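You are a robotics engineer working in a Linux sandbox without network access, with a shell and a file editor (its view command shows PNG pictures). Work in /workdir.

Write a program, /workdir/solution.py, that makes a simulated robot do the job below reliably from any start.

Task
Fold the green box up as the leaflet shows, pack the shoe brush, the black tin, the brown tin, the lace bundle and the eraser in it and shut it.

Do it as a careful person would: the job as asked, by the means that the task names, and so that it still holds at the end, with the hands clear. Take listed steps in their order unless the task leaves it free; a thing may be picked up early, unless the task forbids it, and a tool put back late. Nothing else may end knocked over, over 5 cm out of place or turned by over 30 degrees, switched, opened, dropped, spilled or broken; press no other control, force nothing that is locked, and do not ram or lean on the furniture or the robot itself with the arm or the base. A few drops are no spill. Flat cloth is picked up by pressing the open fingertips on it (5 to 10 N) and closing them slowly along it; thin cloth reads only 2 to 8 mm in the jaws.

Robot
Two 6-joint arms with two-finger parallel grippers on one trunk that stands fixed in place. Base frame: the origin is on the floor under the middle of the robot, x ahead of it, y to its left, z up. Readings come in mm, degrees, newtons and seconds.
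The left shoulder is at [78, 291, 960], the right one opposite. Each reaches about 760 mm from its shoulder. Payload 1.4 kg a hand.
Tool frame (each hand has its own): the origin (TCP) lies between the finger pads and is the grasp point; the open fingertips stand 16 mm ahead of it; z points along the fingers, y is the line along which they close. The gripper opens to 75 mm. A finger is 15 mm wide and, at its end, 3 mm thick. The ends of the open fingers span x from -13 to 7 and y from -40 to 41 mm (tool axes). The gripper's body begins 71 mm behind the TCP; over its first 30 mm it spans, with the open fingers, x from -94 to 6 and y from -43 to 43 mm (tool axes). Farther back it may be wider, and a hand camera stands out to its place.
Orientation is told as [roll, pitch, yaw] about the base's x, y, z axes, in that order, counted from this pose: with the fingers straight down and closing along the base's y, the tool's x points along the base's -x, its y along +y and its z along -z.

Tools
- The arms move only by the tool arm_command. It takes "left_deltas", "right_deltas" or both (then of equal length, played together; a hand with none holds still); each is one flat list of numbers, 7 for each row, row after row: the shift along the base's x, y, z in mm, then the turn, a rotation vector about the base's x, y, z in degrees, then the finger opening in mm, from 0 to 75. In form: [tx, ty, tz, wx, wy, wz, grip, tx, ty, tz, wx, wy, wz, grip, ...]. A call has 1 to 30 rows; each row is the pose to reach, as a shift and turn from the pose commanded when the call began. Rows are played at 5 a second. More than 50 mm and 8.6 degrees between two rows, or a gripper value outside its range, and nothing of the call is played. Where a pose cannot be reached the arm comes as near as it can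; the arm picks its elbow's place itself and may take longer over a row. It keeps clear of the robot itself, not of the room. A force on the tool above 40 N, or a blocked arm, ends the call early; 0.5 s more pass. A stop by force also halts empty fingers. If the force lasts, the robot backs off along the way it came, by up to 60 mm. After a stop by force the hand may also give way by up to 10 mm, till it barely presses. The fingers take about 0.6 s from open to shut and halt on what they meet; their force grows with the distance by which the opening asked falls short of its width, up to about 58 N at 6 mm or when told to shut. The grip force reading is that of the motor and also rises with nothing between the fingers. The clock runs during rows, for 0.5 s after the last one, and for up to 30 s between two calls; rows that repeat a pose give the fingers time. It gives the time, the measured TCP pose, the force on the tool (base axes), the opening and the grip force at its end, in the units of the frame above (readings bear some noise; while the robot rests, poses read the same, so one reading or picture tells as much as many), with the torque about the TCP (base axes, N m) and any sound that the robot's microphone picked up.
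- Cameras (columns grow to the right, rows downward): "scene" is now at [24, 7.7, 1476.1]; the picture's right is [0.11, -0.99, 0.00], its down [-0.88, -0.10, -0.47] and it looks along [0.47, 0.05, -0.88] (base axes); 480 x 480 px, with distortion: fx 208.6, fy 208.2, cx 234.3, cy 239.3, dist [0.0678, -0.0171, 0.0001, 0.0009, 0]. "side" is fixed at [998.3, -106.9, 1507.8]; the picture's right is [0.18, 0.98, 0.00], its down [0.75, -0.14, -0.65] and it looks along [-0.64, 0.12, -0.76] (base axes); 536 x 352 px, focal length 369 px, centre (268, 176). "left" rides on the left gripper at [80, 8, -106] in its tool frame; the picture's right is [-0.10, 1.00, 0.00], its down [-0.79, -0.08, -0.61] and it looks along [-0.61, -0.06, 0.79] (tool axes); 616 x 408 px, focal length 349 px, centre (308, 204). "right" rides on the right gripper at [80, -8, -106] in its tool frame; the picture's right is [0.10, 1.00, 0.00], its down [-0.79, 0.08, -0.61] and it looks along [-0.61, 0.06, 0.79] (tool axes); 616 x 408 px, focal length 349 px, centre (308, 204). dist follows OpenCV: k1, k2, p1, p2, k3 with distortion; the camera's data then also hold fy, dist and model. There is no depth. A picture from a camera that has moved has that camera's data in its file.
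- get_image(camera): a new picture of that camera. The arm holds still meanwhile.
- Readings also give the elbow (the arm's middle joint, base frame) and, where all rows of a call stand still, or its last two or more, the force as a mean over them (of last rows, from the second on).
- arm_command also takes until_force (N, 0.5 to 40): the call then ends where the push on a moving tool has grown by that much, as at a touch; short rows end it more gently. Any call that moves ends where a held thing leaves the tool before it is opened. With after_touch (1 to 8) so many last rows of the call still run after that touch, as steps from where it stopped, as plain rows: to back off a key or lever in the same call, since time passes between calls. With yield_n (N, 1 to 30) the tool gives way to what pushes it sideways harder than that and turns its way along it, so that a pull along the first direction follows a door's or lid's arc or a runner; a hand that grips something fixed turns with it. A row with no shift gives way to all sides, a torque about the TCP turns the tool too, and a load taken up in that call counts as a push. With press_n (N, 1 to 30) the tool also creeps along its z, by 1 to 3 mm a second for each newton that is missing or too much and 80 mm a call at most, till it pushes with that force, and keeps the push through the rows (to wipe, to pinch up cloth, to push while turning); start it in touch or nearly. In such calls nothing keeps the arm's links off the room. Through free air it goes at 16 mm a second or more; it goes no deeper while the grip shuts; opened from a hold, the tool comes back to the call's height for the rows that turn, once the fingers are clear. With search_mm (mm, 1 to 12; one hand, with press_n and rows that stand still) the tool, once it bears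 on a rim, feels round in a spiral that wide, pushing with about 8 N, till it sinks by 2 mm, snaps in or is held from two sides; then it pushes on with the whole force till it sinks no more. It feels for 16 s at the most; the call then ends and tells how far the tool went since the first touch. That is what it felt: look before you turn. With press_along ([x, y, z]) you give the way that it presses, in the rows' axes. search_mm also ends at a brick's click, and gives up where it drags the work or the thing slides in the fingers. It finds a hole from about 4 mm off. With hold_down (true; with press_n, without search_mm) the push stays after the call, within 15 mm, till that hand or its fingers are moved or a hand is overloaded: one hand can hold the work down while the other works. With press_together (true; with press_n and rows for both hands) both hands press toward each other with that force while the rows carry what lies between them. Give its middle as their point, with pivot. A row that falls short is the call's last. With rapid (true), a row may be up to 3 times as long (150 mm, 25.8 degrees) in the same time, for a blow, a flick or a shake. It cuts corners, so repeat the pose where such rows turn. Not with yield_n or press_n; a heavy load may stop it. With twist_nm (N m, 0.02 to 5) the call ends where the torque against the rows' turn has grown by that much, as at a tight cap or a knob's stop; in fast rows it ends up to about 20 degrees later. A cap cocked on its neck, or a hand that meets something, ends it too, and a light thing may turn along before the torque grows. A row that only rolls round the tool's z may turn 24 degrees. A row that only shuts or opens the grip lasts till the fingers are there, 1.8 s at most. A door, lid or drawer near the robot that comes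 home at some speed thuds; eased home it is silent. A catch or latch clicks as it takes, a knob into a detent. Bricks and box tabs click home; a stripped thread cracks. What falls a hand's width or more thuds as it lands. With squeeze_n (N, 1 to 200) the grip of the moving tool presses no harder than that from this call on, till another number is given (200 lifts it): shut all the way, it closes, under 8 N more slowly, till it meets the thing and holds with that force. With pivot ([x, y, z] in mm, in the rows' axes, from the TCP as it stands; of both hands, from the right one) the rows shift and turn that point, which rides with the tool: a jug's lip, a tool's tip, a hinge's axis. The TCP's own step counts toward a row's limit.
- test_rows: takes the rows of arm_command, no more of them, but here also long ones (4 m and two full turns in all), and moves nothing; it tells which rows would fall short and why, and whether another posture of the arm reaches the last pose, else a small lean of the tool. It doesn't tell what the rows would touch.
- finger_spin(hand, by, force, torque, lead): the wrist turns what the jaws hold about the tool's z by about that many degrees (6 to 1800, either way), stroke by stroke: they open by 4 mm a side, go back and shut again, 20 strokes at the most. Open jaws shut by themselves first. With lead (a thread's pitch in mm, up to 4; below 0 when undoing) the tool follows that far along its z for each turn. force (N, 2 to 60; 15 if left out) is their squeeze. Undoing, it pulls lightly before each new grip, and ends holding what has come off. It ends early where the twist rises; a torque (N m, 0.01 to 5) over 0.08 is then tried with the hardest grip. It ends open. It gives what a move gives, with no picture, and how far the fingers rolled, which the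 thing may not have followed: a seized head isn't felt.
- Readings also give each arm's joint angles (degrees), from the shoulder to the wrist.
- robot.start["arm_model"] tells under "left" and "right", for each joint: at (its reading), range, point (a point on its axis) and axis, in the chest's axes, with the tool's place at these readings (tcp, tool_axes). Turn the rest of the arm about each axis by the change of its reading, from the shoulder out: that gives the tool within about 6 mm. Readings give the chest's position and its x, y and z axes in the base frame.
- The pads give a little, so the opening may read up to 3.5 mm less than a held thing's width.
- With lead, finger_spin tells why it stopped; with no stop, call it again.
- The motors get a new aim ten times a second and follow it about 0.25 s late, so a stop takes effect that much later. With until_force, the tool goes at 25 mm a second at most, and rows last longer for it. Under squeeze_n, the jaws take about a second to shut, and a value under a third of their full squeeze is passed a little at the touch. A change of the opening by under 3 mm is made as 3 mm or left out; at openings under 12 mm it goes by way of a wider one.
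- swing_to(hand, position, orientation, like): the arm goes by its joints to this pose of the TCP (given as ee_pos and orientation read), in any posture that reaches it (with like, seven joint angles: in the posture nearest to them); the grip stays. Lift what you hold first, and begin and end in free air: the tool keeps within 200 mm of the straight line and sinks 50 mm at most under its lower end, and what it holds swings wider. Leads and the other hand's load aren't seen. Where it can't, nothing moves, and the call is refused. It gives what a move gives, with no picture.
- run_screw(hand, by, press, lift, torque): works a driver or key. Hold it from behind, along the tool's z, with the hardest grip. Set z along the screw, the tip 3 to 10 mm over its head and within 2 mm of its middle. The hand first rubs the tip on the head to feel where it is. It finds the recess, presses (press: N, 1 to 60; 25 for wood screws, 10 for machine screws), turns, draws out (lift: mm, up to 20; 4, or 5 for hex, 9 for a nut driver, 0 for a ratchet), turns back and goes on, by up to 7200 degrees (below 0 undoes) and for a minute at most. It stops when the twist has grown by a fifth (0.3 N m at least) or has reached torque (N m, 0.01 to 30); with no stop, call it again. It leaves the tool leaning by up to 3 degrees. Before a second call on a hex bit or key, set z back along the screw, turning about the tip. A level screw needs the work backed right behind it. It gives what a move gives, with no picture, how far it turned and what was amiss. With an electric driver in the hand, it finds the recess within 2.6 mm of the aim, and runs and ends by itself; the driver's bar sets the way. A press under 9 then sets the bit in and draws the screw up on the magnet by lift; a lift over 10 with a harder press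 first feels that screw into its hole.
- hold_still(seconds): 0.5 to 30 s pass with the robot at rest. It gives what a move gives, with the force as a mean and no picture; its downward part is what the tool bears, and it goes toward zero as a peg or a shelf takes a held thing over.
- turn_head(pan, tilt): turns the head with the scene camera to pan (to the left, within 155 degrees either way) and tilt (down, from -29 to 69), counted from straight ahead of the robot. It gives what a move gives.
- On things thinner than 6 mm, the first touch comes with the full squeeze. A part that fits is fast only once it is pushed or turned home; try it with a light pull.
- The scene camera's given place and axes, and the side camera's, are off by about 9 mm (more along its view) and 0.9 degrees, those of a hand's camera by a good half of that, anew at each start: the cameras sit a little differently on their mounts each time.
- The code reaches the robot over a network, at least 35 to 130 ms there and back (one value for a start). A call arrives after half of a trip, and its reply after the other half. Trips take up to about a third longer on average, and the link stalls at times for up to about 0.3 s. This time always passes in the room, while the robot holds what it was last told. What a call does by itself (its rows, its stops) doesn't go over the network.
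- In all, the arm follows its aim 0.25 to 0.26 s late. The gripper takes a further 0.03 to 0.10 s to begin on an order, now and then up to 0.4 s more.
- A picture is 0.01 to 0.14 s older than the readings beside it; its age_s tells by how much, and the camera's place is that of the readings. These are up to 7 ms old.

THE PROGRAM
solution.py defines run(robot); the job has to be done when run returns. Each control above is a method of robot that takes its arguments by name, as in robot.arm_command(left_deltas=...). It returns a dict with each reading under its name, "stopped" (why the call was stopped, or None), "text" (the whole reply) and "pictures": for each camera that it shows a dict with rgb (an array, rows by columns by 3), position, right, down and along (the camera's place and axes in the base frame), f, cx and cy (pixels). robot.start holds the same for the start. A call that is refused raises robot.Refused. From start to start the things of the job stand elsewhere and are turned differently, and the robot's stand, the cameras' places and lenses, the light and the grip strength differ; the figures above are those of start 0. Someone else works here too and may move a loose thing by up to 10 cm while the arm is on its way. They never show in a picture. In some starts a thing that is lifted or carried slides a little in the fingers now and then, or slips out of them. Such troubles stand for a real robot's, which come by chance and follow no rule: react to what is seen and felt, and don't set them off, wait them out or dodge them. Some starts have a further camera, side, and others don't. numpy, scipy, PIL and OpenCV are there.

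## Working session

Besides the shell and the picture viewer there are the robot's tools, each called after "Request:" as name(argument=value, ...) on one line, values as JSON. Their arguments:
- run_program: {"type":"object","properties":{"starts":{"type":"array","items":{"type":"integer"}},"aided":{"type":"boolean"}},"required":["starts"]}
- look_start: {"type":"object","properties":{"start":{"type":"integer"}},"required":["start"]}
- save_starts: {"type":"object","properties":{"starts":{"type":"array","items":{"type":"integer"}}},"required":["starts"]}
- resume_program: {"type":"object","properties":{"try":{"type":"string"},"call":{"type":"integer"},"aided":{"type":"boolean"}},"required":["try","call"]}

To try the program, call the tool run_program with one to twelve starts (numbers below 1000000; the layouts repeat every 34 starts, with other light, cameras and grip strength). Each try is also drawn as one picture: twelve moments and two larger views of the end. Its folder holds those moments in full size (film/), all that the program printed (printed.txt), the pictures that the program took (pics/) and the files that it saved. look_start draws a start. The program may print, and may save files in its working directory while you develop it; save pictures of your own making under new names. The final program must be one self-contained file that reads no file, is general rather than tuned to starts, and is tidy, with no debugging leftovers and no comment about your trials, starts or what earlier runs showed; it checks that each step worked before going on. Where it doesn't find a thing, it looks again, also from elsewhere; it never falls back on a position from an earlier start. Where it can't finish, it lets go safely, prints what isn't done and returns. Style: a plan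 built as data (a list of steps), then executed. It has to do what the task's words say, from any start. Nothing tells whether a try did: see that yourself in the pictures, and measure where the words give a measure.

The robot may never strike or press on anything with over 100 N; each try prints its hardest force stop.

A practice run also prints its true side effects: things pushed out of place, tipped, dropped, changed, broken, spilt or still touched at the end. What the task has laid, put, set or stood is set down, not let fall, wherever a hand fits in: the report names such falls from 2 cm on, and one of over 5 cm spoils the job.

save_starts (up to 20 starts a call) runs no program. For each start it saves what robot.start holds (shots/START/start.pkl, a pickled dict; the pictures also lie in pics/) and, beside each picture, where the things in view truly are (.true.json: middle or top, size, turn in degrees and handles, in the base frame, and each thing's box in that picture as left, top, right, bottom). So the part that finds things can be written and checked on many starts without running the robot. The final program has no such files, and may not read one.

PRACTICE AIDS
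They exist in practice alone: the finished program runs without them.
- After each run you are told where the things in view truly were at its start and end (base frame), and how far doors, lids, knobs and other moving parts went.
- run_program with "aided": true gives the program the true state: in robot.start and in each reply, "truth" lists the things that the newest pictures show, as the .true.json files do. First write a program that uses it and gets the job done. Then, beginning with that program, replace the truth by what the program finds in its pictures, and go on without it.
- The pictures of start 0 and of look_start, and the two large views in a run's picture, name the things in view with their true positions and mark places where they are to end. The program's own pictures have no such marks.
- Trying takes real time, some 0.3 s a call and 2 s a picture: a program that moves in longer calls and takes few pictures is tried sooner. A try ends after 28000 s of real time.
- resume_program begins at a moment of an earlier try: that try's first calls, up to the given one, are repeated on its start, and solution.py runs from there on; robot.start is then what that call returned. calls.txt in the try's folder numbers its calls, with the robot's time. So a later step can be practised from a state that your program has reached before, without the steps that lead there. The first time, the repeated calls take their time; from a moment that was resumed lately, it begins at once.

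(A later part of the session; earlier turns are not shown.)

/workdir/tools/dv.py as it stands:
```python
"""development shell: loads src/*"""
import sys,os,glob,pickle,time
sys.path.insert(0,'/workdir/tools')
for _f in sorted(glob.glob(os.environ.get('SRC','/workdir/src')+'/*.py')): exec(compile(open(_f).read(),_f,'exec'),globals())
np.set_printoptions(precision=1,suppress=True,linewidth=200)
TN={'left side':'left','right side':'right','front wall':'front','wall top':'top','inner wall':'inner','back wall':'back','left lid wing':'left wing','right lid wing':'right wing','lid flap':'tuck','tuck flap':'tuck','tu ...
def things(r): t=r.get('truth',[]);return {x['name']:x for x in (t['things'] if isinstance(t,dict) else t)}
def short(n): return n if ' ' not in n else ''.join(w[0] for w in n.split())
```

```bash
cd /workdir; ls; ls tools src; wc -c src/*; cat solution.py; cat tools/all.sh; cat tools/dry.py
```

```text
cal0.pkl
cal12.pkl
lay.pkl
pics
py
runs
shots
solution.py
src
start0
states
tools
v
src:
a_geometry.py
b_arm.py
c_box.py
d_motion.py
e_sight.py
f_watching.py
g_folding.py
h_strokes.py
i_packing.py
j_job.py
k_plan.py

tools:
__pycache__
all.sh
cal.py
cal1.py
cal2.py
cal3.py
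calls.py
dev.py
dev2.py
dev3.py
dry.py
dv.py
ed.py
fake.py
flat.py
geo.py
goodset.py
goodtest.py
kin.py
kp.py
lay.py
losttest.py
map.py
mont.py
moved.py
old_push.txt
ops.py
plot.py
rep.py
seeset.py
seetest.py
sh.py
shell.py
spotset.py
spottest.py
st.py
t.py
t2.py
tmpl.py
top.py
traytest.py
why.py
  2280 src/a_geometry.py
  9593 src/b_arm.py
  4735 src/c_box.py
 13057 src/d_motion.py
 25293 src/e_sight.py
 14891 src/f_watching.py
 20591 src/g_folding.py
 21437 src/h_strokes.py
 11907 src/i_packing.py
 18706 src/j_job.py
  3553 src/k_plan.py
146043 total
import sys;sys.path.insert(0,'/workdir/tools')
from shell import *
def run(robot): main(robot,peek=(20,))
#!/bin/bash
# all.sh layouts...: dry runs on a snapshot of src, results in /tmp/dry/N.txt
mkdir -p /tmp/dry; cd /workdir; export SRC=$(mktemp -d); cp src/* $SRC
echo "$@" | tr ' ' '\n' | xargs -P${P:-2} -I{} sh -c './py tools/dry.py {} > /tmp/dry/{}.txt 2>&1'
for n in "$@"; do cat /tmp/dry/$n.txt; done
"""dry run against an ideal robot: python3 tools/dry.py START..."""
from dv import *
from fake import Fake
_act=Hand.actual
Hand.actual=lambda h: getattr(h,'target',None) if hasattr(h,'target') else _act(h)
class Dry(Job):
    def __init__(s,n):
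        r=Fake(n);super().__init__(r);T=s.T=things(r.start);g=T['green box'];s.box=Box(*g['centre'][:2],g['yaw']);s.out=[]
        s.note_furniture(s.picture('scene'));s.find_board();s.stand_back()
    def find_goods(s,names):
        for n in names:
            t=s.T[n]
            if n not in s.goods: s.goods[n]=False,np.r_[t['centre'][:2],749.],t['yaw']+90*(n=='eraser')
    def spot(s,*a): return True
    def see(s,*a): return 1,dict.fromkeys(PANELS,1),[]
    def picture(s,n):
        r=super().picture(n)
        return r
    def grasp(s,h,g,**o): super().grasp(h,g,**o);h.opening=60 if g==50 else g or s.width
    def pinch(s,h,m,t): s.width=t-1;super().pinch(h,m,t)
    def start_side(s,n): s.width=60;super().start_side(n)
    def fetch(s,n,slot): r=super().fetch(n,slot);s.width=r[1];s.out.append(f'{r[0].name[0]}{s.transfer(n,slot,s.box,s.lying())[0]:.0f}/{np.degrees(np.arccos(-r[2][1][2,2])):.0f}');return r
    def work(s,h,w,*a,**k):
        super().work(h,w,*a,**k)
        if k.get('rest')==4: h.opening=8.5
    def choose(s,*a): s.last=r=super().choose(*a);return r
    def begin(s,h,m,*a):
        s.out.append(f'{h.name[0] if h else "-"}{s.last[0]:.0f}');return super().begin(h,m,*a)
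    def shift(s,p): s.out.append('>%d,%d,%d'%tuple(p-s.box.where));super().shift(p)
def go(n,B=None,steps=None,save=None):
    B=B or Dry(n);t00=time.process_time()
    for i,st in enumerate(PLAN):
        if steps and i not in steps: continue
        if save: pickle.dump({k:v for k,v in B.__dict__.items() if k not in('last',)},open(f'/tmp/dry_{n}_{i}.pkl','wb'))
        B.out=[];t=time.process_time()
        try:
            for k in range(3):
                if not done(B,st,0):
                    try: st.action(B,st.thing)
                    except Trouble as e:
                        if k==2: raise
                        B.out.append(f'!{str(e)[-22:]}');B.back_off()
                    B.clicks=i>7;B.felt=dict(tabs=i>7,box=i>19);B.look(st.goal,st.loose)
        except Exception as e:
            print(f'{i}:',*B.out,'FAIL',repr(e) if not isinstance(e,Trouble) else e,B.box.where.round(),end=' ');break
        print(f'{i}:',*B.out,f'({time.process_time()-t:.0f})' if time.process_time()-t>25 else '',end='| ',flush=True)
    print('cpu',round(time.process_time()-t00),'rows',B.robot.rows//2,'MB',__import__('resource').getrusage(0).ru_maxrss//1024);return B
def load(n,i):
    B=Dry.__new__(Dry);B.__dict__.update(pickle.load(open(f'/tmp/dry_{n}_{i}.pkl','rb')))
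    B.__dict__.setdefault('felt',dict(tabs=i>8,box=False));B.goods={k:v if len(v)==3 else (False,*v) for k,v in B.goods.items()};return B
if __name__=='__main__':
    for n in sys.argv[1:]: print(n,end=') ');go(int(n),save=True)
```

```bash
cd /workdir; (P=2 tools/all.sh 5 0 16 7 > /tmp/all1.txt 2>&1 &) ; cat src/a_geometry.py src/c_box.py src/i_packing.py src/k_plan.py
```

```text
import collections
import contextlib
import copy
import functools
import itertools
import re

import cv2
import numpy as np
from scipy.interpolate import interp1d
from scipy.ndimage import map_coordinates
from scipy.optimize import least_squares
from scipy.spatial import ConvexHull, cKDTree
from scipy.spatial.distance import cdist
from scipy.spatial.transform import Rotation

# Lengths are in mm, angles in degrees, forces in N and moments in N m.
X, Y, Z = np.eye(3)
TABLE = 740.0


class Trouble(Exception):
    """A step cannot be done as things stand."""


def sin(a):
    return np.sin(np.radians(a))


def cos(a):
    return np.cos(np.radians(a))


def atan2(y, x):
    return np.degrees(np.arctan2(y, x))


def wrap(a):
    return (a + 180) % 360 - 180


def norm(v):
    return np.sqrt(np.square(v).sum(-1))


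def unit(v):
    v = np.asarray(v, float)
    return v / np.maximum(norm(v), 1e-9)[..., None]


def dot(a, b):
    return (a * b).sum(-1)


def cross(a, b):
    return a[..., [1, 2, 0]] * b[..., [2, 0, 1]] - a[..., [2, 0, 1]] * b[..., [1, 2, 0]]


def rot(w):
    """Rotation matrices of rotation vectors."""
    w = np.radians(w)
    return cv2.Rodrigues(w)[0] if w.ndim == 1 else Rotation.from_rotvec(w).as_matrix()


def yawed(a):
    """Rotation matrices about the vertical."""
    c, s, o = cos(a), sin(a), np.zeros_like(a)
    return np.stack([c, -s, o, s, c, o, o, o, o + 1], -1).reshape(*np.shape(a), 3, 3)


def rotvec(R):
    return Rotation.from_matrix(R).as_rotvec(degrees=True)


def apply(R, v):
    return (R @ np.asarray(v, float)[..., None])[..., 0]


def spread(a, b, step):
    """From a to b, both included, in steps of at most this size."""
    return np.linspace(a, b, int(np.ceil(abs(b - a) / step)) + 1)


def attitude(fingers, camera):
    """The tool's axes with the fingers pointing one way and the camera's side turned toward another."""
    z = unit(fingers)
    x = unit(camera - z * dot(z, np.asarray(camera, float))[..., None])
    return np.stack([x, cross(z, x), z], -1)


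def leaning(lean, toward, roll):
    """Fingers down with the camera's side at azimuth roll, then tipped to point toward an azimuth."""
    return rot(lean * np.array([sin(toward), -cos(toward), 0])) @ attitude(-Z, np.array([cos(roll), sin(roll), 0]))
# ---------------------------------------------------------------- the box

CARD = 3.0


def rectangle(u, v0, v1):
    return [(-u, v0), (u, v0), (u, v1), (-u, v1)]


def blank():
    """Each panel of the flat blank: its parent, the way out from its crease, the crease's distance, its outline.

    u runs from the base's middle to the right side, v to the lid. Folding the base tips the box onto its back.
    """
    tabs = [(-95.5, -203.3), (-73, -203.3), (-72, -206.3), (-41, -206.3), (-40, -203.3)]
    panels = {
        "base": (None, -Y, -91.5, rectangle(101.5, -91.5, 91.5)),
        "front": ("base", -Y, 91.5, rectangle(101.5, -144.5, -91.5)),
        "top": ("front", -Y, 144.5, [(-98.3, -151.5), (98.3, -151.5), (101.5, -144.5), (-101.5, -144.5)]),
        "inner": ("top", -Y, 151.5, tabs + [(-u, v) for u, v in tabs[::-1]] + [(98.3, -151.5), (-98.3, -151.5)]),
        "back": ("base", Y, 91.5, rectangle(101.5, 91.5, 144.5)),
        "lid": ("back", Y, 144.5, rectangle(97, 144.5, 317.5)),
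        "tuck": ("lid", Y, 317.5, [(-92, 317.5), (92, 317.5), (80, 362), (-80, 362)]),
    }
    ear = np.array([(104.5, 88), (152.3, 88), (152.3, 129), (143, 148), (104.5, 148)])
    wing = np.array([(97, 150), (106, 152.5), (113, 157), (124, 169), (132, 181.5), (141.7, 200), (141.7, 293.5),
                     (97, 310.5)])
    for side, s in (("left", -1), ("right", 1)):
        panels[side] = ("base", s * X, 101.5, np.array([(101.5, -88), (154.4, -88), (154.4, 88), (101.5, 88)]) * [s, 1])
        panels[side + " front ear"] = (side, -Y, 88, ear * [s, -1])
        panels[side + " back ear"] = (side, Y, 88, ear * [s, 1])
        panels[side + " wing"] = ("lid", s * X, 97, wing * [s, 1])
    return {name: (*p[:3], np.c_[p[3], np.zeros(len(p[3]))]) for name, p in panels.items()}


PANELS = blank()
FRONT_EARS, BACK_EARS = ["right front ear", "left front ear"], ["right back ear", "left back ear"]
LID, WINGS = ["back", "lid", "tuck"], ["right wing", "left wing"]
AXES = {name: cross(panel[1], Z) for name, panel in PANELS.items()}
EDGES = {name: np.concatenate([np.linspace(a, b, int(norm(b - a) / 40) + 1, endpoint=False)
                               for a, b in zip(p[3], np.roll(p[3], -1, 0))]) for name, p in PANELS.items()}


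def family(name):
    """A panel and all that hangs on it."""
    names = [name]
    for other, panel in PANELS.items():
        if panel[0] in names:
            names.append(other)
    return names


class Box:
    """Where the box stands and how far each crease is folded."""

    def __init__(self, x, y, yaw, folds=()):
        self.x, self.y, self.yaw = self.where = np.array([x, y, yaw], float)
        self.folds = {**dict.fromkeys(PANELS, 0.), **dict(folds)}
        self.R, self.origin = rot(yaw * Z), np.array([x, y, TABLE])
        self.frames = {None: (self.R, self.origin + CARD / 2 * Z)}
        for name, (parent, out, distance, _) in PANELS.items():
            R, t = self.frames[parent]
            turned = R @ rot(AXES[name] * self.folds[name])
            self.frames[name] = turned, t + (R - turned) @ out * distance

    def folded(self, folds):
        return Box(self.x, self.y, self.yaw, {**self.folds, **folds})

    def place(self, point):
        """A point given in u, v and the height over the table."""
        return self.origin + apply(self.R, point)

    def on(self, name, point):
        """Where a point of the flat blank is now; its third value counts inward from the card's middle."""
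        R, t = self.frames[name]
        return t + apply(R, point)

    def crease(self, name):
        """A point on a panel's crease and the axis about which it folds."""
        return self.on(name, PANELS[name][1] * PANELS[name][2]), self.frames[name][0] @ AXES[name]

    def changed(self, change):
        """The box with its x, y, yaw and then each of its folds changed by so much."""
        return Box(*(self.where + change[:3]), {name: self.folds[name] + c for name, c in zip(PANELS, change[3:])})

    def rim(self):
        """Points along the edges of all panels."""
        return np.concatenate([self.on(name, points) for name, points in EDGES.items()])

    def carried(self, points, places):
        """Where these points would be if the box stood at each of the places (x, y, yaw)."""
        turn = yawed(places[:, 2] - self.yaw)
        return (points - self.origin) @ turn.swapaxes(1, 2) + (places * [1, 1, 0] + TABLE * Z)[:, None]

    def blocks(self, without=()):
        """The panels as obstacles."""
        spans = {name: (p[3].min(0), p[3].max(0)) for name, p in PANELS.items() if name not in without}
        return [(self.on(name, (a + b) / 2), self.frames[name][0], (b - a + CARD * Z) / 2) for name, (a, b) in spans.items()]
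# ---------------------------------------------------------------- packing

DOWN = attitude(-Z, -X)
GRIP = np.array([-2, 0, 8.])   # the point of the tool that lies in the middle of a held thing
SQUEEZE = 20
# Where the goods go in the tray (u, v, yaw); they leave room for the fingers, the lid's wings and its tuck.
ARRANGEMENTS = [dict(zip(GOODS, np.array(slots) * [side, 1, 1])) for side in (1, -1) for slots in (
    [(-23, -36, 0), (-54, 33, 0), (11, 33, 0), (66, 38, 90), (64, -36, 90)],
    [(-23, -36, 0), (-54, 33, 0), (11, 33, 0), (66, -22, 90), (65, 52, 90)])]
Grips = collections.namedtuple("Grips", "score width offset lean tilt R middle height")


@functools.cache
def stances(name, spare):
    """The ways to hold one of the goods that lies at the origin, with the fingers opened by so much more than it is wide.

    Also gives the openings, and points along the fingers' edges. A far thing is taken higher up, so that the hand can
    lean more before its camera meets the table.
    """
    length, width, height, _ = GOODS[name]
    turns = range(0, 360, 10 if length == width else 90 if length < 60 else 180)
    offsets = np.array([0, -.25, .25, -.5, .5]) * (length - 40) if length > 60 else (0, -7)
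    tilts = (0,) if length == width else (0, -7, 7, -14, 14)
    leans = [(lean, 0) for lean in range(-14, 50, 7)] + [(53, 0), (56, 0), (56, 5), (58, 5)]
    turn, offset, tilt, lean, up = np.array([(*a, *b) for a in itertools.product(turns, offsets, tilts) for b in leans], float).T
    R = yawed(turn) @ rot(tilt[:, None] * X) @ rot(-lean[:, None] * Y) @ DOWN
    held = np.where(turn % 180, length, width)
    opening = np.minimum(held + spare, 75)
    points = (fingers(0)[::4] + np.sign(fingers(9)[::4] * Y) * opening[:, None, None] / 2 - GRIP) @ R.swapaxes(1, 2)
    over, middle = 2.5 + up - points[..., 2].min(1), (offset + lean / 11 * (length == width))[:, None] * yawed(turn)[..., 0]
    score = np.minimum(3 * (height - 6 - up - (opening + held) / 2 * sin(abs(tilt))), 30)
    return Grips(score, held, offset, lean, tilt, R, middle, over), opening, points + (middle + over[:, None] * Z)[:, None]


def above(p, R):
    """The place to which a thing is lifted, a little way back along the fingers."""
    return p + 75 * Z - 12 * R[..., 2]


def apart(name, a, b):
    """How far one of the goods has come from one place and yaw to another."""
    return cdist(outline(name, *a), outline(name, *b)).min(1).max()


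def around(box, goods, name):
    """The walls of the tray and the other goods, as obstacles."""
    return box.blocks(["base"]) + [as_block(other, *where) for other, where in goods.items() if other != name]


class Packer(Folder):
    """Puts the goods into the tray."""

    arrangement = ARRANGEMENTS[0]

    def grips(self, hand, name, place, yaw, spare, blocks):
        """The ways in which a hand can hold one of the goods that lies at a place."""
        (score, held, offset, lean, tilt, R, middle, over), opening, points = stances(name, spare)
        R, middle = yawed(yaw) @ R, place + middle @ yawed(yaw).T
        p = middle + over[:, None] * Z - R @ GRIP
        a = hand.solve(np.array([p, above(p, R), p + 15 * Z - 55 * R[..., 2]]), R)
        score = np.minimum(score, 3 * hand.room(a).min(0))
        good = score > 0
        balls = hand.balls(a[:, good], opening[good])
        near = [block for block in blocks if distances(place, [block]) < 120] + [COLUMN]
        score[good] = np.min([score[good], gaps(balls, self.room).min((0, 2)) - 5, tucked(balls).min(0) - 15,
                              gaps(balls, blocks)[..., FINGERS:].min((0, 2)),
                              2 * gaps(balls, [self.board, TABLETOP])[..., FINGERS:].min((0, 2)) + 4,
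                              4 * distances(place + points[good] @ yawed(yaw).T, near).min(-1) - 4], 0)
        score *= 1 - abs(tilt) / 90 - abs(offset) / 2.5 / GOODS[name][0] - abs(lean - 10) / 300
        return Grips(*(part[score > 0] for part in (score, held, offset, lean, tilt, R, middle, over)))

    def transfer(self, name, slot, box, goods):
        """The best way to bring one of the goods to a slot: score, hand, width held, and the waypoints here and there."""
        best, blocks = (0, None), around(box, goods, name)
        for hand in self.hands:
            here = self.grips(hand, name, *goods[name], 18, blocks)
            if here.score.max(initial=0) <= best[0]:
                continue
            there = self.grips(hand, name, box.place((*slot[:2], CARD)), box.yaw + slot[2], 9, blocks)
            width, offset, lean, tilt = (abs(a[:, None] - b) for a, b in zip(here[1:5], there[1:5]))
            level = 30 - 99 * (width + offset) - (lean * GOODS[name][0] / 240) ** 2 - (tilt / 2.5) ** 2
            scores = np.minimum(np.minimum(here.score[:, None], there.score), level)
            scores += (scores > 0) * (here.score[:, None] + there.score + level) / 20
            scores *= .75 ** self.tried[name, hand.name]
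            if scores.max(initial=0) > best[0]:
                i, j = np.unravel_index(scores.argmax(), scores.shape)
                best = scores[i, j], (hand, here.width[i], *((grips.middle[k] + here.height[i] * Z, grips.R[k])
                                                             for grips, k in ((here, i), (there, j))))
        return best

    def rate_arrangement(self, slots, names, box):
        """How much room the hands have while they pack these goods in this way, as far as they get."""
        goods, total = self.lying(box), 0
        for name in names:
            score = self.transfer(name, slots[name], box, goods)[0]
            if score <= 0:
                break
            goods[name] = box.place((*slots[name][:2], CARD)), box.yaw + slots[name][2]
            total += np.sqrt(18 * min(score, 18))
        return total / len(names)

    def vacancy(self, name):
        """The slot of one of the goods, or a free one near it if the others lie in its way or in that of the fingers."""
        slots, goods = self.arrangement, self.lying()
        others = [as_block(other, *(self.goods[other][1:] if self.goods[other][0] else (slot * [1, 1, 0], slot[2])))
                  for other, slot in slots.items() if other != name]
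        choices = np.r_[[slots[name]], list(itertools.product(range(-76, 77, 4), range(-52, 73, 4), (0, 90)))]
        foot = np.concatenate([size * outline(name, 0 * Z, 0) for size in (.5, 1)]) + 10 * Z
        points = (choices * [1, 1, 0])[:, None] + foot @ yawed(choices[:, 2]).swapaxes(1, 2)
        room = np.minimum(np.minimum(distances(points, others), 92 - abs(points[..., 0])), 79 - abs(points[..., 1] - 9)).min(1)
        merit, best = np.minimum(room, 12) - norm((choices - choices[0]) * [1, 1, .2]) / 25 - 99 * (room < 1), (-50, slots[name])
        for i in [0] + [None] * 24:
            i = merit.argmax() if i is None else i
            score = self.transfer(name, choices[i], self.box, goods)[0]
            if not i and score > 6 and room[i] > 2:
                return slots[name]
            best = max(best, (min(score, 14) + merit[i], choices[i]), key=lambda pair: pair[0])
            merit[norm(choices - choices[i]) < 9] = -99
        return best[1]

    def packed(self, name, leeway=0):
        """Whether one of the goods lies in the tray, clear of where the wings and the tuck come down."""
        if name not in self.goods or not self.goods[name][0]:
            return False
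        u, v, _ = outline(name, *self.goods[name][1:]).T
        return max(abs(u).max() - 95, -72 - v.min(), v.max() - 94) < leeway

    def sighting(self, hand, name):
        """How far from its known place a hand that hovers over one of the goods sees it; None if it is not near there."""
        known, (place, yaw), picture = self.goods[name], self.lying()[name], self.picture(hand.name)
        seen, now = self.spot(picture, name, place, 30, .25, .3), self.lying()[name]
        self.goods[name], ray = known, unit(place - picture.eye)
        if seen and apart(name, now, (place, yaw)) < 18:   # a flat view, or one of a long thing's part, tells only the bearing
            shift, ahead = now[0] - place, unit(ray * [1, 1, 0])
            return shift - ahead * dot(shift, ahead) * (1 if GOODS[name][0] > 100 else ramp(ray[2], -.8, -.45))

    def fetch(self, name, slot):
        """Bring the open fingers just above one of the goods, aimed with the hand's camera; if it seems gone, look from afar."""
        doubted = None
        for _ in range(5):
            goods = self.lying()
            plan, (place, yaw) = self.transfer(name, slot, self.box, goods)[1], goods[name]
            if not plan:
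                raise Trouble(f"the hands find no room to pack the {name}")
            hand, width, (p, R), (q, Q) = plan
            hover, other = way(p + 15 * Z - 55 * R[:, 2], R, 75, tip=GRIP), self.other(hand)
            swept = hand.balls(np.linspace(hand.posture(hover)[0], hand.posture(way(above(q, Q), Q, 75, tip=GRIP))[0], 8), 75.)
            self.travel({other: self.aside(other, swept, [self.box]), hand: hand.posture(hover)}, around(self.box, goods, None))
            shift, confirmed = self.sighting(hand, name), doubted and apart(name, doubted, goods[name]) < 12
            if shift is not None or confirmed:
                shift = 0 if shift is None else shift
                self.note_good(name, place + shift, yaw)
                self.move({hand: [way(p + shift + 26 * Z, R, 75, tip=GRIP)]}, 12)
                if confirmed or self.sighting(hand, name) is not None:
                    return hand, width, (p + shift, R), (q, Q)
                self.move({hand: [hover]}, 16)
            doubted = goods[name]
            self.find_goods([name])
        raise Trouble(f"the {name} does not lie still")

    def lower(self, hand, p, R):
        """Set a held thing down with a light push."""
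        self.move({hand: [way(q, R, 0, tip=GRIP) for q in (above(p, R), p + 25 * Z)]}, 16, rest=0)
        self.move({hand: [way(p + 2 * Z, R, 0, tip=GRIP), way(p, R, 0, -3 * Z, GRIP)]}, 7, rest=2)

    def release(self, hand, p, R, width):
        self.carrying = False
        self.grasp(hand, min(width + 9, 75), squeeze_n=200)
        self.move({hand: [way(q, R, hand.grip, tip=GRIP) for q in (p + 3 * Z, above(p, R))]}, 16)

    def put(self, name):
        slot, box = self.arrangement[name], self.box
        hand, width, (p, R), (q, Q) = self.fetch(name, slot)
        p = p + cross(R[:, 1], Z) * (0, 9, -5, 15)[self.tried[name, "missed"] % 4]
        self.tried[name, hand.name] += 1
        opening, goods = min(width + 18, 75), self.lying()
        blocks = [(middle, axes, half + GOODS[name][0] / 5) for middle, axes, half in around(box, goods, name)]
        self.move({hand: [way(p + height * Z, R, opening, tip=GRIP) for height in (25, 24, 0)]}, 9, rest=2)
        self.grasp(hand, 0, squeeze_n=SQUEEZE)
        self.furnish(but=name)
        if abs(hand.opening - width + 1.5) > 6:
            self.tried[name, "missed"] += 1
            raise Trouble(f"the fingers did not get hold of the {name}")
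        self.carrying = True
        try:
            self.move({hand: [way(above(p, R), R, 0, tip=GRIP)]}, 16)
            self.travel({hand: hand.posture(way(above(q, Q), Q, 0, tip=GRIP))}, blocks, parking=False)
            self.glance()
            turn = self.box.R @ box.R.T
            q, Q = self.box.origin + turn @ (q - box.origin - 4 * cross(Z, Q[:, 1])), turn @ Q   # things settle toward the camera
            self.lower(hand, q, Q)
        except Trouble:
            if hand.opening > width / 2:
                self.travel({hand: hand.posture(way(above(p, R), R, 0, tip=GRIP))}, blocks, parking=False)
                self.lower(hand, p, R)
                self.release(hand, p, R, width)
            raise
        self.goods[name] = True, np.r_[slot[:2], CARD], slot[2]
        self.release(hand, q, Q, width)
# ---------------------------------------------------------------- the plan

# A folding step is done when each panel of its goal stands at least at that angle. Loose panels may be moved by it too,
# and it builds on the steps for the things that it needs.
Step = collections.namedtuple("Step", "words action thing goal loose needs", defaults=({}, [], []))
PLAN = [
    *(step for side in ("right", "left") for step in (
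        Step(f"bend the {side} side off the table", Job.start_side, side, {side: 5}),
        Step(f"raise the {side} side", Job.raise_side, side, {side: 82}, family(side)))),
    *(Step(f"fold the {ear} in", Job.fold_ear, ear, {ear: 78}) for ear in FRONT_EARS + BACK_EARS[:1]),
    Step("raise the front wall", Job.raise_front, "front", {"front": 35}, ["inner"], FRONT_EARS),
    Step("roll the front wall over its ears and lock it", Job.lock_front, "tabs", {"front": 82}, ["inner"] + BACK_EARS),
    Step("fold the left back ear in", Job.fold_ear, BACK_EARS[1], {BACK_EARS[1]: 78}),
    Step("raise the back wall", Job.raise_back, "back", {"back": 17}, ["lid"] + BACK_EARS, BACK_EARS),
    Step("raise the lid", Job.raise_lid, "lid", {"lid": 11}, LID),
    *(Step(f"fold the {wing} in", Job.fold_wing, wing, {wing: 85}, LID) for wing in WINGS),
    Step("fold the tuck in", Job.fold_tuck, "tuck", {"tuck": 62}, LID),
    *(Step(f"pack the {name}", Job.pack, name) for name in GOODS),
    Step("shut the lid", Job.shut, "box", {"back": 80, "lid": 83}, LID + WINGS, [*WINGS, "tuck", *GOODS]),
]
ATTEMPTS = 8
SLACK = 8   # by so many degrees or mm a finished step may miss its goal before it is done again


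def done(job, step, leeway):
    if step.thing in GOODS:
        return job.packed(step.thing, leeway)
    felt = job.felt.get(step.thing, True) or leeway > 1
    return felt and all(job.box.folds[name] >= least - leeway for name, least in step.goal.items())


def inspect(job, steps):
    """Look at what these steps were to bring about."""
    job.look([name for step in steps for name in step.goal], [name for step in steps for name in step.loose])
    with contextlib.suppress(Trouble):
        job.find_goods([step.thing for step in steps if step.thing in GOODS])


def carry_out(job, step):
    """Try a step till a look shows that it is done, after making good what it builds on."""
    needs = [earlier for earlier in PLAN if earlier.thing in step.needs]
    for attempt in range(ATTEMPTS + 1):
        try:
            if attempt:
                inspect(job, [step])
            if done(job, step, max(attempt - 2, 0) if attempt < ATTEMPTS else SLACK):
                return
            if attempt == ATTEMPTS:
                break
            if needs and not (attempt and all(done(job, earlier, SLACK) for earlier in needs)):
                inspect(job, needs)
                for earlier in needs:
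                    if not done(job, earlier, SLACK):
                        carry_out(job, earlier)
            step.action(job, step.thing)
        except Trouble as trouble:
            print(f"{step.words}: {trouble}")
            job.back_off()
    raise Trouble(f"could not {step.words}")


def run(robot):
    job, steps = Job(robot), list(PLAN)
    try:
        job.get_ready()
        while steps:
            carry_out(job, steps[0])
            steps.pop(0)
    except (Trouble, robot.Refused) as trouble:
        print(f"Stopped: {trouble}. Not done: {'; '.join(step.words for step in steps)}.")
        job.back_off()
    with contextlib.suppress(Trouble, robot.Refused):
        job.stand_back()
```

```bash
cd /workdir; cat src/g_folding.py
```

```text
# ---------------------------------------------------------------- folding with two hands

# How far the middle of the box's way over the table may lie off the straight line (x, y, yaw).
BULGES = np.array([(0, 0, 0), *((size * cos(a), size * sin(a), 0) for size in (30, 70) for a in range(0, 360, 60)), (0, 0, 25), (0, 0, -25)])


def curve(a, b, bulge, t):
    return a + t * (b - a) + 4 * t * (1 - t) * bulge


def pressing(box, hold, force=(0, 0, 0), height=0):
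    """The waypoint at which shut fingers press on a spot of the box, or hover over it."""
    spot, turn = hold
    return way(box.place(spot) + height * Z, PRESSES[turn], 0, force, PRESS_TIPS[turn])


def resistance(box, name, angle):
    """The moment with which a crease, at rest as in this box, resists being bent to an angle."""
    _, out, _, outline = PANELS[name]
    rest = max(box.folds[name], 0)
    before = rest / .55 + 9
    yielding = np.interp(max(angle, before), [0, 20, 50, 65, 100, 130], [0, 1.7, 1.8, 1.6, 1.15, .95]) / 1000
    return np.ptp(outline @ cross(out, Z)) * yielding * np.clip((angle - rest) / (before - rest), 0, 1)


def folding_force(box, name, point, moment):
    """The least force at a point that has this moment about a crease."""
    origin, axis = box.crease(name)
    sweep = cross(axis, point - origin)
    return 1000 * moment * sweep / dot(sweep, sweep)


def meeting(box, name, p, R, points, heading):
    """The fingertip comes toward p along a heading: where it first touches the panel, and with which of its points."""
    axes, origin = box.frames[name]
    outline = PANELS[name][3]
    start = p + (points - points[points[:, 2] > 15.9].mean(0)) @ R.T
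    sides = np.array([outline.min(0) - CARD / 2 * Z, outline.max(0) + CARD / 2 * Z])
    crossings = (sides[:, None] - (start - origin) @ axes) / (heading @ axes + 1e-9)
    enter, leave = crossings.min(0).max(1), crossings.max(0).min(1)
    enter[enter > leave] = np.inf
    if enter.min() == np.inf:
        raise Trouble(f"the fingers would miss the {name}")
    first = enter < enter.min() + .4
    return start[first].mean(0) + enter.min() * heading, points[first].mean(0)


def stroke(function):
    """The moves that a function makes can be told apart, and worked out anew for the box as it is seen later."""
    def make(box, *arguments):
        move = function(box, *arguments)
        move.name = repr([function.__name__] + [a for a in arguments if not isinstance(a, list)])
        move.arguments, move.anew = arguments, lambda box: make(box, *arguments)
        return move
    return make


class Move:
    """One way to do a stroke: waypoints for a hand in named parts, the box at each, and the panels it may touch."""

    def __init__(self, touches, cost=0., trust=1.):
        self.touches, self.cost, self.trust = touches, cost, trust
        self.ways, self.boxes, self.parts, self.tips = [], [], {}, {}
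        self.held, self.helpers = 999, []   # the other hand holds the box for so many waypoints, and may help after them

    def add(self, part, box, p, R, grip, force=(0, 0, 0), tip=TIP, moment=(0, 0, 0)):
        self.ways.append(way(p, R, grip, force, tip, moment))
        self.boxes.append(box)
        self.parts.setdefault(part, []).append(self.ways[-1])
        self.tips[part] = tip

    def kept(self):
        """The waypoints that matter for planning: those that lie apart, and the one with the greatest force."""
        p, R, _, wrench = (np.array(part) for part in zip(*self.ways))
        marks, kept = np.c_[p, 120 * R[:, :, 0], 120 * R[:, :, 2], 5 * wrench[:, :3]], [0]
        while (far := cdist(marks, marks[kept]).min(1)).max() > 22:
            kept.append(far.argmax())
        return np.array(sorted({*kept, norm(wrench[:, :3]).argmax()}))

    def keys(self):
        return *(np.array(part)[self.kept] for part in zip(*self.ways)), [self.boxes[i] for i in self.kept]

    def fit(self):
        """How much room the box leaves to the hand."""
        room = []
        for p, R, grip, _, box in zip(*self.keys):
            raised = [block for block in box.blocks(self.touches) if block[0][2] > TABLE + 5] + [BEAM]
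            room += [gaps(hand_balls(p, R, grip), box.blocks() + [TABLETOP])[FINGERS:].min() + 8,
                     5 * distances(p + fingers(grip)[::3] @ R.T, raised[:-1] or [COLUMN]).min()]
        return min(room)

    def swept(self, hand):
        return hand.balls(hand.solve(*self.keys[:2]), self.keys[2])

    def elsewhere(self, places):
        """The key waypoints if the box stood at each of these places (x, y, yaw), or at one for each waypoint."""
        (p, R, grip, wrench, _), box = self.keys, self.boxes[0]
        places = places.reshape(len(places), -1, 3)
        turn = yawed(places[..., 2] - box.yaw)
        return (apply(turn, p - box.origin) + places * [1, 1, 0] + TABLE * Z, turn @ R, grip,
                np.concatenate([apply(turn, wrench[:, :3]), apply(turn, wrench[:, 3:])], -1))


class Folder(Watcher):
    """Chooses which hand works and how the other one holds the box down, and brings both there."""

    def __init__(self, robot):
        super().__init__(robot)
        self.hold, self.tried = None, collections.Counter()

    def rate(self, hand, move, places):
        """How much room a move leaves to a hand's arm, in mm, with the box at each place; and the arm's postures."""
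        p, R, grip, wrench = move.elsewhere(places)
        a = hand.solve(p, R)
        free = 3 * hand.room(a).min(1) - 999 * (abs(np.diff(a, axis=1)).max((1, 2)) > 100)
        good, free = free > 3, np.minimum(free, 0)
        if good.any():
            aim, balls = hand.aim(a[good], hand.torques(a[good], wrench[good])), hand.balls(a[good], grip)
            free[good] = np.min([3 * hand.room(a[good]), 3 * hand.room(aim), 3 * hand.slack(a[good], aim) + 8,
                                 65 - 5 * abs(aim - hand.aim(a[good]))[..., 3],
                                 gaps(balls, self.furniture).min(-1) - 5, tucked(balls) - 15,
                                 (balls[..., 2] - RADII)[..., HAND:].min(-1) - TABLE - 10,
                                 gaps(hand.aimed_balls(aim, grip), [BEAM]).min(-1) + 3], (0, 2))
        return np.minimum(free, min(move.fit, 30) if free.max() > 0 else 0) - move.cost, a

    def holds(self, hand, spots, force, boxes):
        """The ways to press with shut fingers on one of these spots of the box, wherever these boxes stand."""
        which, turn = np.divmod(np.arange(len(spots) * len(PRESSES)), len(PRESSES))
        free, swept = np.full(len(which), 30.), np.zeros((len(which), 0, len(RADII), 3))
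        for _, group in itertools.groupby(boxes, lambda box: (box.x, box.y, box.yaw)):
            group = list(group)
            raised = [b for box in group for b in box.blocks() if b[0][2] > TABLE + 4] + [BEAM]
            R, lever = PRESSES[turn], apply(PRESSES, PRESS_TIPS)[turn]
            p = group[0].place(spots)[which] - lever
            a = hand.solve(p, R)
            free = np.min([free, 3 * hand.room(a), 3 * hand.room(hand.solve(p + 30 * Z, R)), self.inland(p + lever)], 0)
            which, turn, free, swept, a, lever = (part[free > 8] for part in (which, turn, free, swept, a, lever))
            aim, plain = (hand.aim(a, hand.torques(a, np.c_[np.tile(f, (len(a), 1)), cross(lever / 1000, f)]))
                          for f in (force, force * Z))
            balls, aimed = hand.balls(a, 0.), hand.aimed_balls(aim, 0.)
            free = np.min([free, gaps(balls, self.furniture).min(-1) - 5, gaps(aimed, [BEAM]).min(-1),
                           3 * hand.room(aim), 3 * hand.slack(a, np.array([aim, plain])).min(0), gaps(balls, raised)[:, 4:].min(-1) + 8,
                           gaps(balls, [TABLETOP])[:, FINGERS:].min(-1)], 0)
            hovering = hand.aimed_balls(hand.aim(a), 0.) + 30 * Z
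            swept = np.concatenate([swept, np.stack([balls, aimed, hand.aimed_balls(plain, 0.), hovering], 1)], 1)
            which, turn, free, swept, a = (part[free > 3] for part in (which, turn, free, swept, a))
        return free - .01 * abs(a - hand.target).max(1, initial=0), swept, np.array(spots, float)[which], turn

    def helper(self, hand, move, place, known):
        """The best move, with its score, by which the other hand helps while a hand stays at the end of its own move."""
        other, places = self.other(hand), np.array([place], float)
        if (other, "helpers") not in known:
            rated = [(self.rate(other, helper, places), helper) for helper in move.helpers]
            known[other, "helpers"] = [(score, other.balls(a[[0, -1]], 0.), helper) for ((score,), (a,)), helper in rated if score > 0]
        p, R, grip, _ = move.elsewhere(places)
        busy = hand.balls(hand.solve(p[0, -3:], R[0, -3:]), grip[-3:])
        return max(((min(score, between(balls, busy).min() - 12 - helper.cost), helper) for score, balls, helper in known[other, "helpers"]),
                   key=lambda pair: pair[0], default=(0, None))

    def choose(self, moves, place, spots=None, press=0, hands=None):
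        """With the box at a place: the best score, its hand and move, and with spots the other hand's hold."""
        places = np.array([place], float)
        rated = [(move.trust * .6 ** self.tried[move.name], *self.rate(hand, move, places), hand, move)
                 for move in moves for hand in hands or self.hands]
        best, known, weighed = (0, None, None, None), {}, collections.Counter()
        for trust, (score,), (a,), hand, move in sorted(rated, key=lambda r: -r[0] * r[1][0]):
            if trust * score > best[0] + 1 and move.helpers:
                score = min(score, self.helper(hand, move, place, known)[0])
            if trust * score <= best[0] + 1 or weighed[hand] > 14:
                continue
            weighed[hand] += 1
            p, _, grip, wrench = move.elsewhere(places)
            boxes = [Box(*(b.where + place - move.boxes[0].where), b.folds) for b in move.keys[4]]
            swept, hold = hand.balls(a, grip), None
            score = min(score, min(gaps(b, box.blocks())[-12:].min() for b, box in zip(swept, boxes)) - 5 - move.cost)
            if spots is not None:
                held = sum(move.kept < move.held)
                p, wrench, grip, a, swept, boxes = p[0, :held], wrench[0, :held], grip[:held], a[:held], swept[:held], boxes[:held]
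                other, forces = self.other(hand), wrench[:, :3] * [1, 1, 0]
                if other not in known:
                    known[other] = self.holds(other, spots, -press * Z - .7 * forces[norm(forces).argmax()], boxes[::-2])
                room, balls, spot, turn = known[other]
                twist = abs(cross((p - boxes[0].place(spot)[:, None]) / 1000, forces)[..., 2] + wrench[:, 5]).max(1)
                scores = np.minimum(np.minimum(room, 75 - 100 * twist) - move.cost, score + .001 * room)
                good = scores > best[0]
                if not good.any():
                    continue
                aimed = hand.aimed_balls(hand.aim(a, hand.torques(a, wrench)), grip)
                for k, these in enumerate((swept, aimed, aimed, aimed[[0, -1]])):
                    good = scores > best[0]
                    scores[good] = np.minimum(scores[good], between(balls[good, k], these) - 10 - move.cost)
                score, hold = scores.max(), (spot[scores.argmax()], turn[scores.argmax()])
            if trust * score > best[0]:
                best = trust * score, hand, move, hold
        return best

    def space(self, boxes, places, brush=0):
        """How far the box in these shapes stays within the table and from all else, at each place; it may brush tall things."""
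        box, rims = boxes[0], np.concatenate([b.rim() for b in boxes])
        rims[rims[:, 2] < TABLE + 58, 2] = TABLE   # the side walls pass under the beam, the front wall's ridge does not
        rims = np.r_[rims, boxes[-1].on("top", [(-95, -151.5, 0), (95, -151.5, 0)]) + 6 * Z]
        blocks = [(middle, axes, half - brush * (half.min() > 30)) for middle, axes, half in self.furniture]
        free = distances(box.carried(rims, places), blocks + [COLUMN])
        free = free.min(1) - 4 * (free == 0).sum(1)
        return np.minimum(free, self.inland(box.carried(box.on("base", [(0, 0, 0)]), places)[:, 0]) - 70)

    def places(self, middle, size, count, turn=.55):
        """Places around a middle to which the box can be slid; they differ from it by up to `size` mm and `turn` times as many degrees."""
        box, here, found = self.box, self.box.where, [middle[None]]
        least = min(self.space([box], here[None])[0] - 1, 6)
        for _ in range(count // 10):
            places = middle + self.random.uniform(-size, size, (count, 3)) * [1, 1.2, turn]
            places = places[self.space([box], places) > 7]
            for bulge in BULGES:
                clear = np.arange(len(places))
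                for t in (.5, .25, .75) if turn < .6 else np.linspace(.1, .9, 7):
                    clear = clear[self.space([box], curve(here, places[clear], bulge, t)) > least]
                found, places = found + [places[clear]], np.delete(places, clear, 0)
            if sum(map(len, found)) >= count:
                break
        return np.concatenate(found)[:count]

    def course(self, place, step):
        """The places, so far apart, on the straightest clear way of the box to a place."""
        here = self.box.where
        t = spread(0, 1, step / max(norm((place - here) * [1, 1, 4]), step))[:, None]
        ways = curve(here, place, BULGES[:, None], np.linspace(.15, .85, 7)[:, None])
        free = np.array([self.space([self.box], places).min() for places in ways])
        return curve(here, place, BULGES[(np.minimum(free, 8) - norm(BULGES) / 40).argmax()], t)

    def survey(self, moves, spots=None, press=0):
        """The best score with its place, among those to which the box can be slid; it is turned right round only if need be."""
        here, found = self.box.where, []
        for turn, hand in itertools.product((.55, .95), self.hands):
            if hand is self.hands[0]:
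                if found and max(score for score, _ in found) > 7:
                    break
                wide = self.places(here, 190, 400, turn)
            best = -99, here
            for size, trials in ((None, 14), (40, 8), (15, 5)):
                places = self.places(best[1], size, 100) if size else wide
                effort = norm((places - here) * [1, 1, 3]) / 60
                bounds = np.max([move.trust * self.rate(hand, move, places)[0] for move in moves], 0)
                bounds = np.minimum(bounds, 3 * self.space(moves[0].boxes[::6], places)) - effort
                if moves[0].helpers:
                    good = bounds > best[0]
                    helping = [self.rate(self.other(hand), move, places[good])[0] for move in moves[0].helpers[::2] if good.any()]
                    bounds[good] = np.minimum(bounds[good], np.max(helping or 0, 0))
                for _ in range(trials):
                    i = bounds.argmax()
                    if bounds[i] < best[0] + 2:
                        break
                    score = min(self.choose(moves, places[i], spots, press, [hand])[0] - effort[i], bounds[i])
                    best = max(best, (score, places[i]), key=lambda pair: pair[0])
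                    bounds -= np.exp(-(norm((places - places[i]) * [1, 1, 3]) / (size or 70) * 2) ** 2) * (bounds[i] - score + 1)
                if best[0] > 17:
                    break
            found.append(best)
        return max(found, key=lambda pair: pair[0])

    def aside(self, hand, swept, boxes):
        """A near posture for an idle hand, out of the way of the other arm's postures and of the box in these shapes."""
        noise = self.random.normal(size=(300, 6)) * self.random.uniform(size=(300, 1)) * [45, 25, 25, 20, 15, 0]
        goals = np.r_[[hand.target], hand.target + noise[:150], hand.parked + noise[150:]]
        goals = goals[hand.room(goals) > 5]
        free = self.clearance(hand, goals, hand.grip, [block for box in boxes for block in box.blocks()], swept)
        if free.max() < 12:
            raise Trouble(f"the {hand.name} hand cannot make way")
        return goals[(2 * np.minimum(free, 40) - abs(goals - hand.target).max(1) / 3).argmax()], hand.grip

    def begin(self, hand, move, hold, press=0):
        """Bring a hand to a move's first waypoint, and press the box down with the other one; gives the move as it is now."""
        if hand is None:
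            raise Trouble("the hands find no room to work")
        other = self.other(hand)
        self.tried[move.name] += 1
        goal = other.posture(pressing(self.box, hold, height=30)) if hold else self.aside(other, move.swept(hand), move.keys[4])
        self.travel({other: goal, hand: hand.posture(move.ways[0])})
        self.glance()
        if hold:
            self.hold = other, hold, press
            self.press({other: hold}, press)
        return hand, move.anew(self.box)

    def press(self, holds, force):
        self.move({hand: [pressing(self.box, hold, height=5)] for hand, hold in holds.items()}, step=12)
        self.move({hand: [pressing(self.box, hold, -f * Z) for f in (3, force)] for hand, hold in holds.items()}, step=3)

    def lift_off(self, holds):
        self.move({hand: [pressing(self.box, hold, height=h) for h in (0, 30)] for hand, hold in holds.items()}, step=12)

    def work(self, hand, waypoints, step=8, shift=0, rest=1, **options):
        """Move a hand while the one that holds the box pushes back against it."""
        rows = hand.line([(p + shift, *more) for p, *more in waypoints], step)
        tracks = {hand: rows + rows[-1:] * rest}
        if self.hold:
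            other, hold, press = self.hold
            tracks[other] = [(other.target, 0, pressing(self.box, hold, -press * Z - wrench[:3] * [.7, .7, 0])[3])
                             for _, _, wrench in tracks[hand]]
        self.play(tracks, **options)

    def unhold(self):
        if self.hold:
            (hand, hold, _), self.hold = self.hold, None
            self.lift_off({hand: hold})

    def slide(self, place):
        """Slide the box over the table with a fingertip of each hand."""
        box, change = self.box, place - self.box.where
        boxes = [Box(*where, box.folds) for where in self.course(place, 10)]
        spots = [(u, v, CARD) for u in (-60, 60) for v in (-55, 60)]
        spots += [(u, v, CARD) for u in (-60, 60) for v, name in ((-175, "front"), (120, "back"), (180, "back"), (250, "back"))
                  if box.folds[name] < 2]
        (room, balls, spot, turn), (room2, balls2, spot2, turn2) = (
            self.holds(hand, spots, -10 * Z + 4 * unit(change * [1, 1, 0]), [boxes[0], boxes[len(boxes) // 2], boxes[-1]])
            for hand in self.hands)
        best = 3, None
        for i in np.random.default_rng(0).permutation(len(room))[:60 if len(room2) else 0]:
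            apart = np.min([between(balls2[:, k], balls[i, k]) for k in range(balls.shape[1])], 0)
            scores = np.minimum(np.minimum(room2, apart - 10), room[i]) * np.minimum(norm(spot2 - spot[i]) / 320, 1) ** 2
            if scores.max() > best[0]:
                best = scores.max(), {self.left: (spot[i], turn[i]), self.right: (spot2[scores.argmax()], turn2[scores.argmax()])}
        holds = best[1]
        if not holds:
            raise Trouble("the hands cannot slide the box there")
        self.travel({hand: hand.posture(pressing(box, hold, height=30)) for hand, hold in holds.items()})
        self.glance()
        self.press(holds, 10)
        drags = {hand: 5 * unit(boxes[-1].place(hold[0]) - boxes[-2].place(hold[0])) for hand, hold in holds.items()}
        self.move({hand: [pressing(b, hold, -10 * Z + 5 * unit(b.place(hold[0]) - a.place(hold[0])))
                          for a, b in zip(boxes, boxes[1:])] for hand, hold in holds.items()}, step=12, rest=2)
        self.box = boxes[-1]
        for _ in range(4):
            lags = {hand: (self.box.place(spot) - hand.at(PRESS_TIPS[turn])) * [1, 1, 0] for hand, (spot, turn) in holds.items()}
            if max(map(norm, lags.values())) < 4:
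                break
            drags = {hand: drags[hand] + unit(lag) * min(.2 * norm(lag), 2) for hand, lag in lags.items()}
            self.move({hand: [pressing(self.box, hold, drags[hand] - 10 * Z)] for hand, hold in holds.items()}, rest=2)
        self.lift_off(holds)
```

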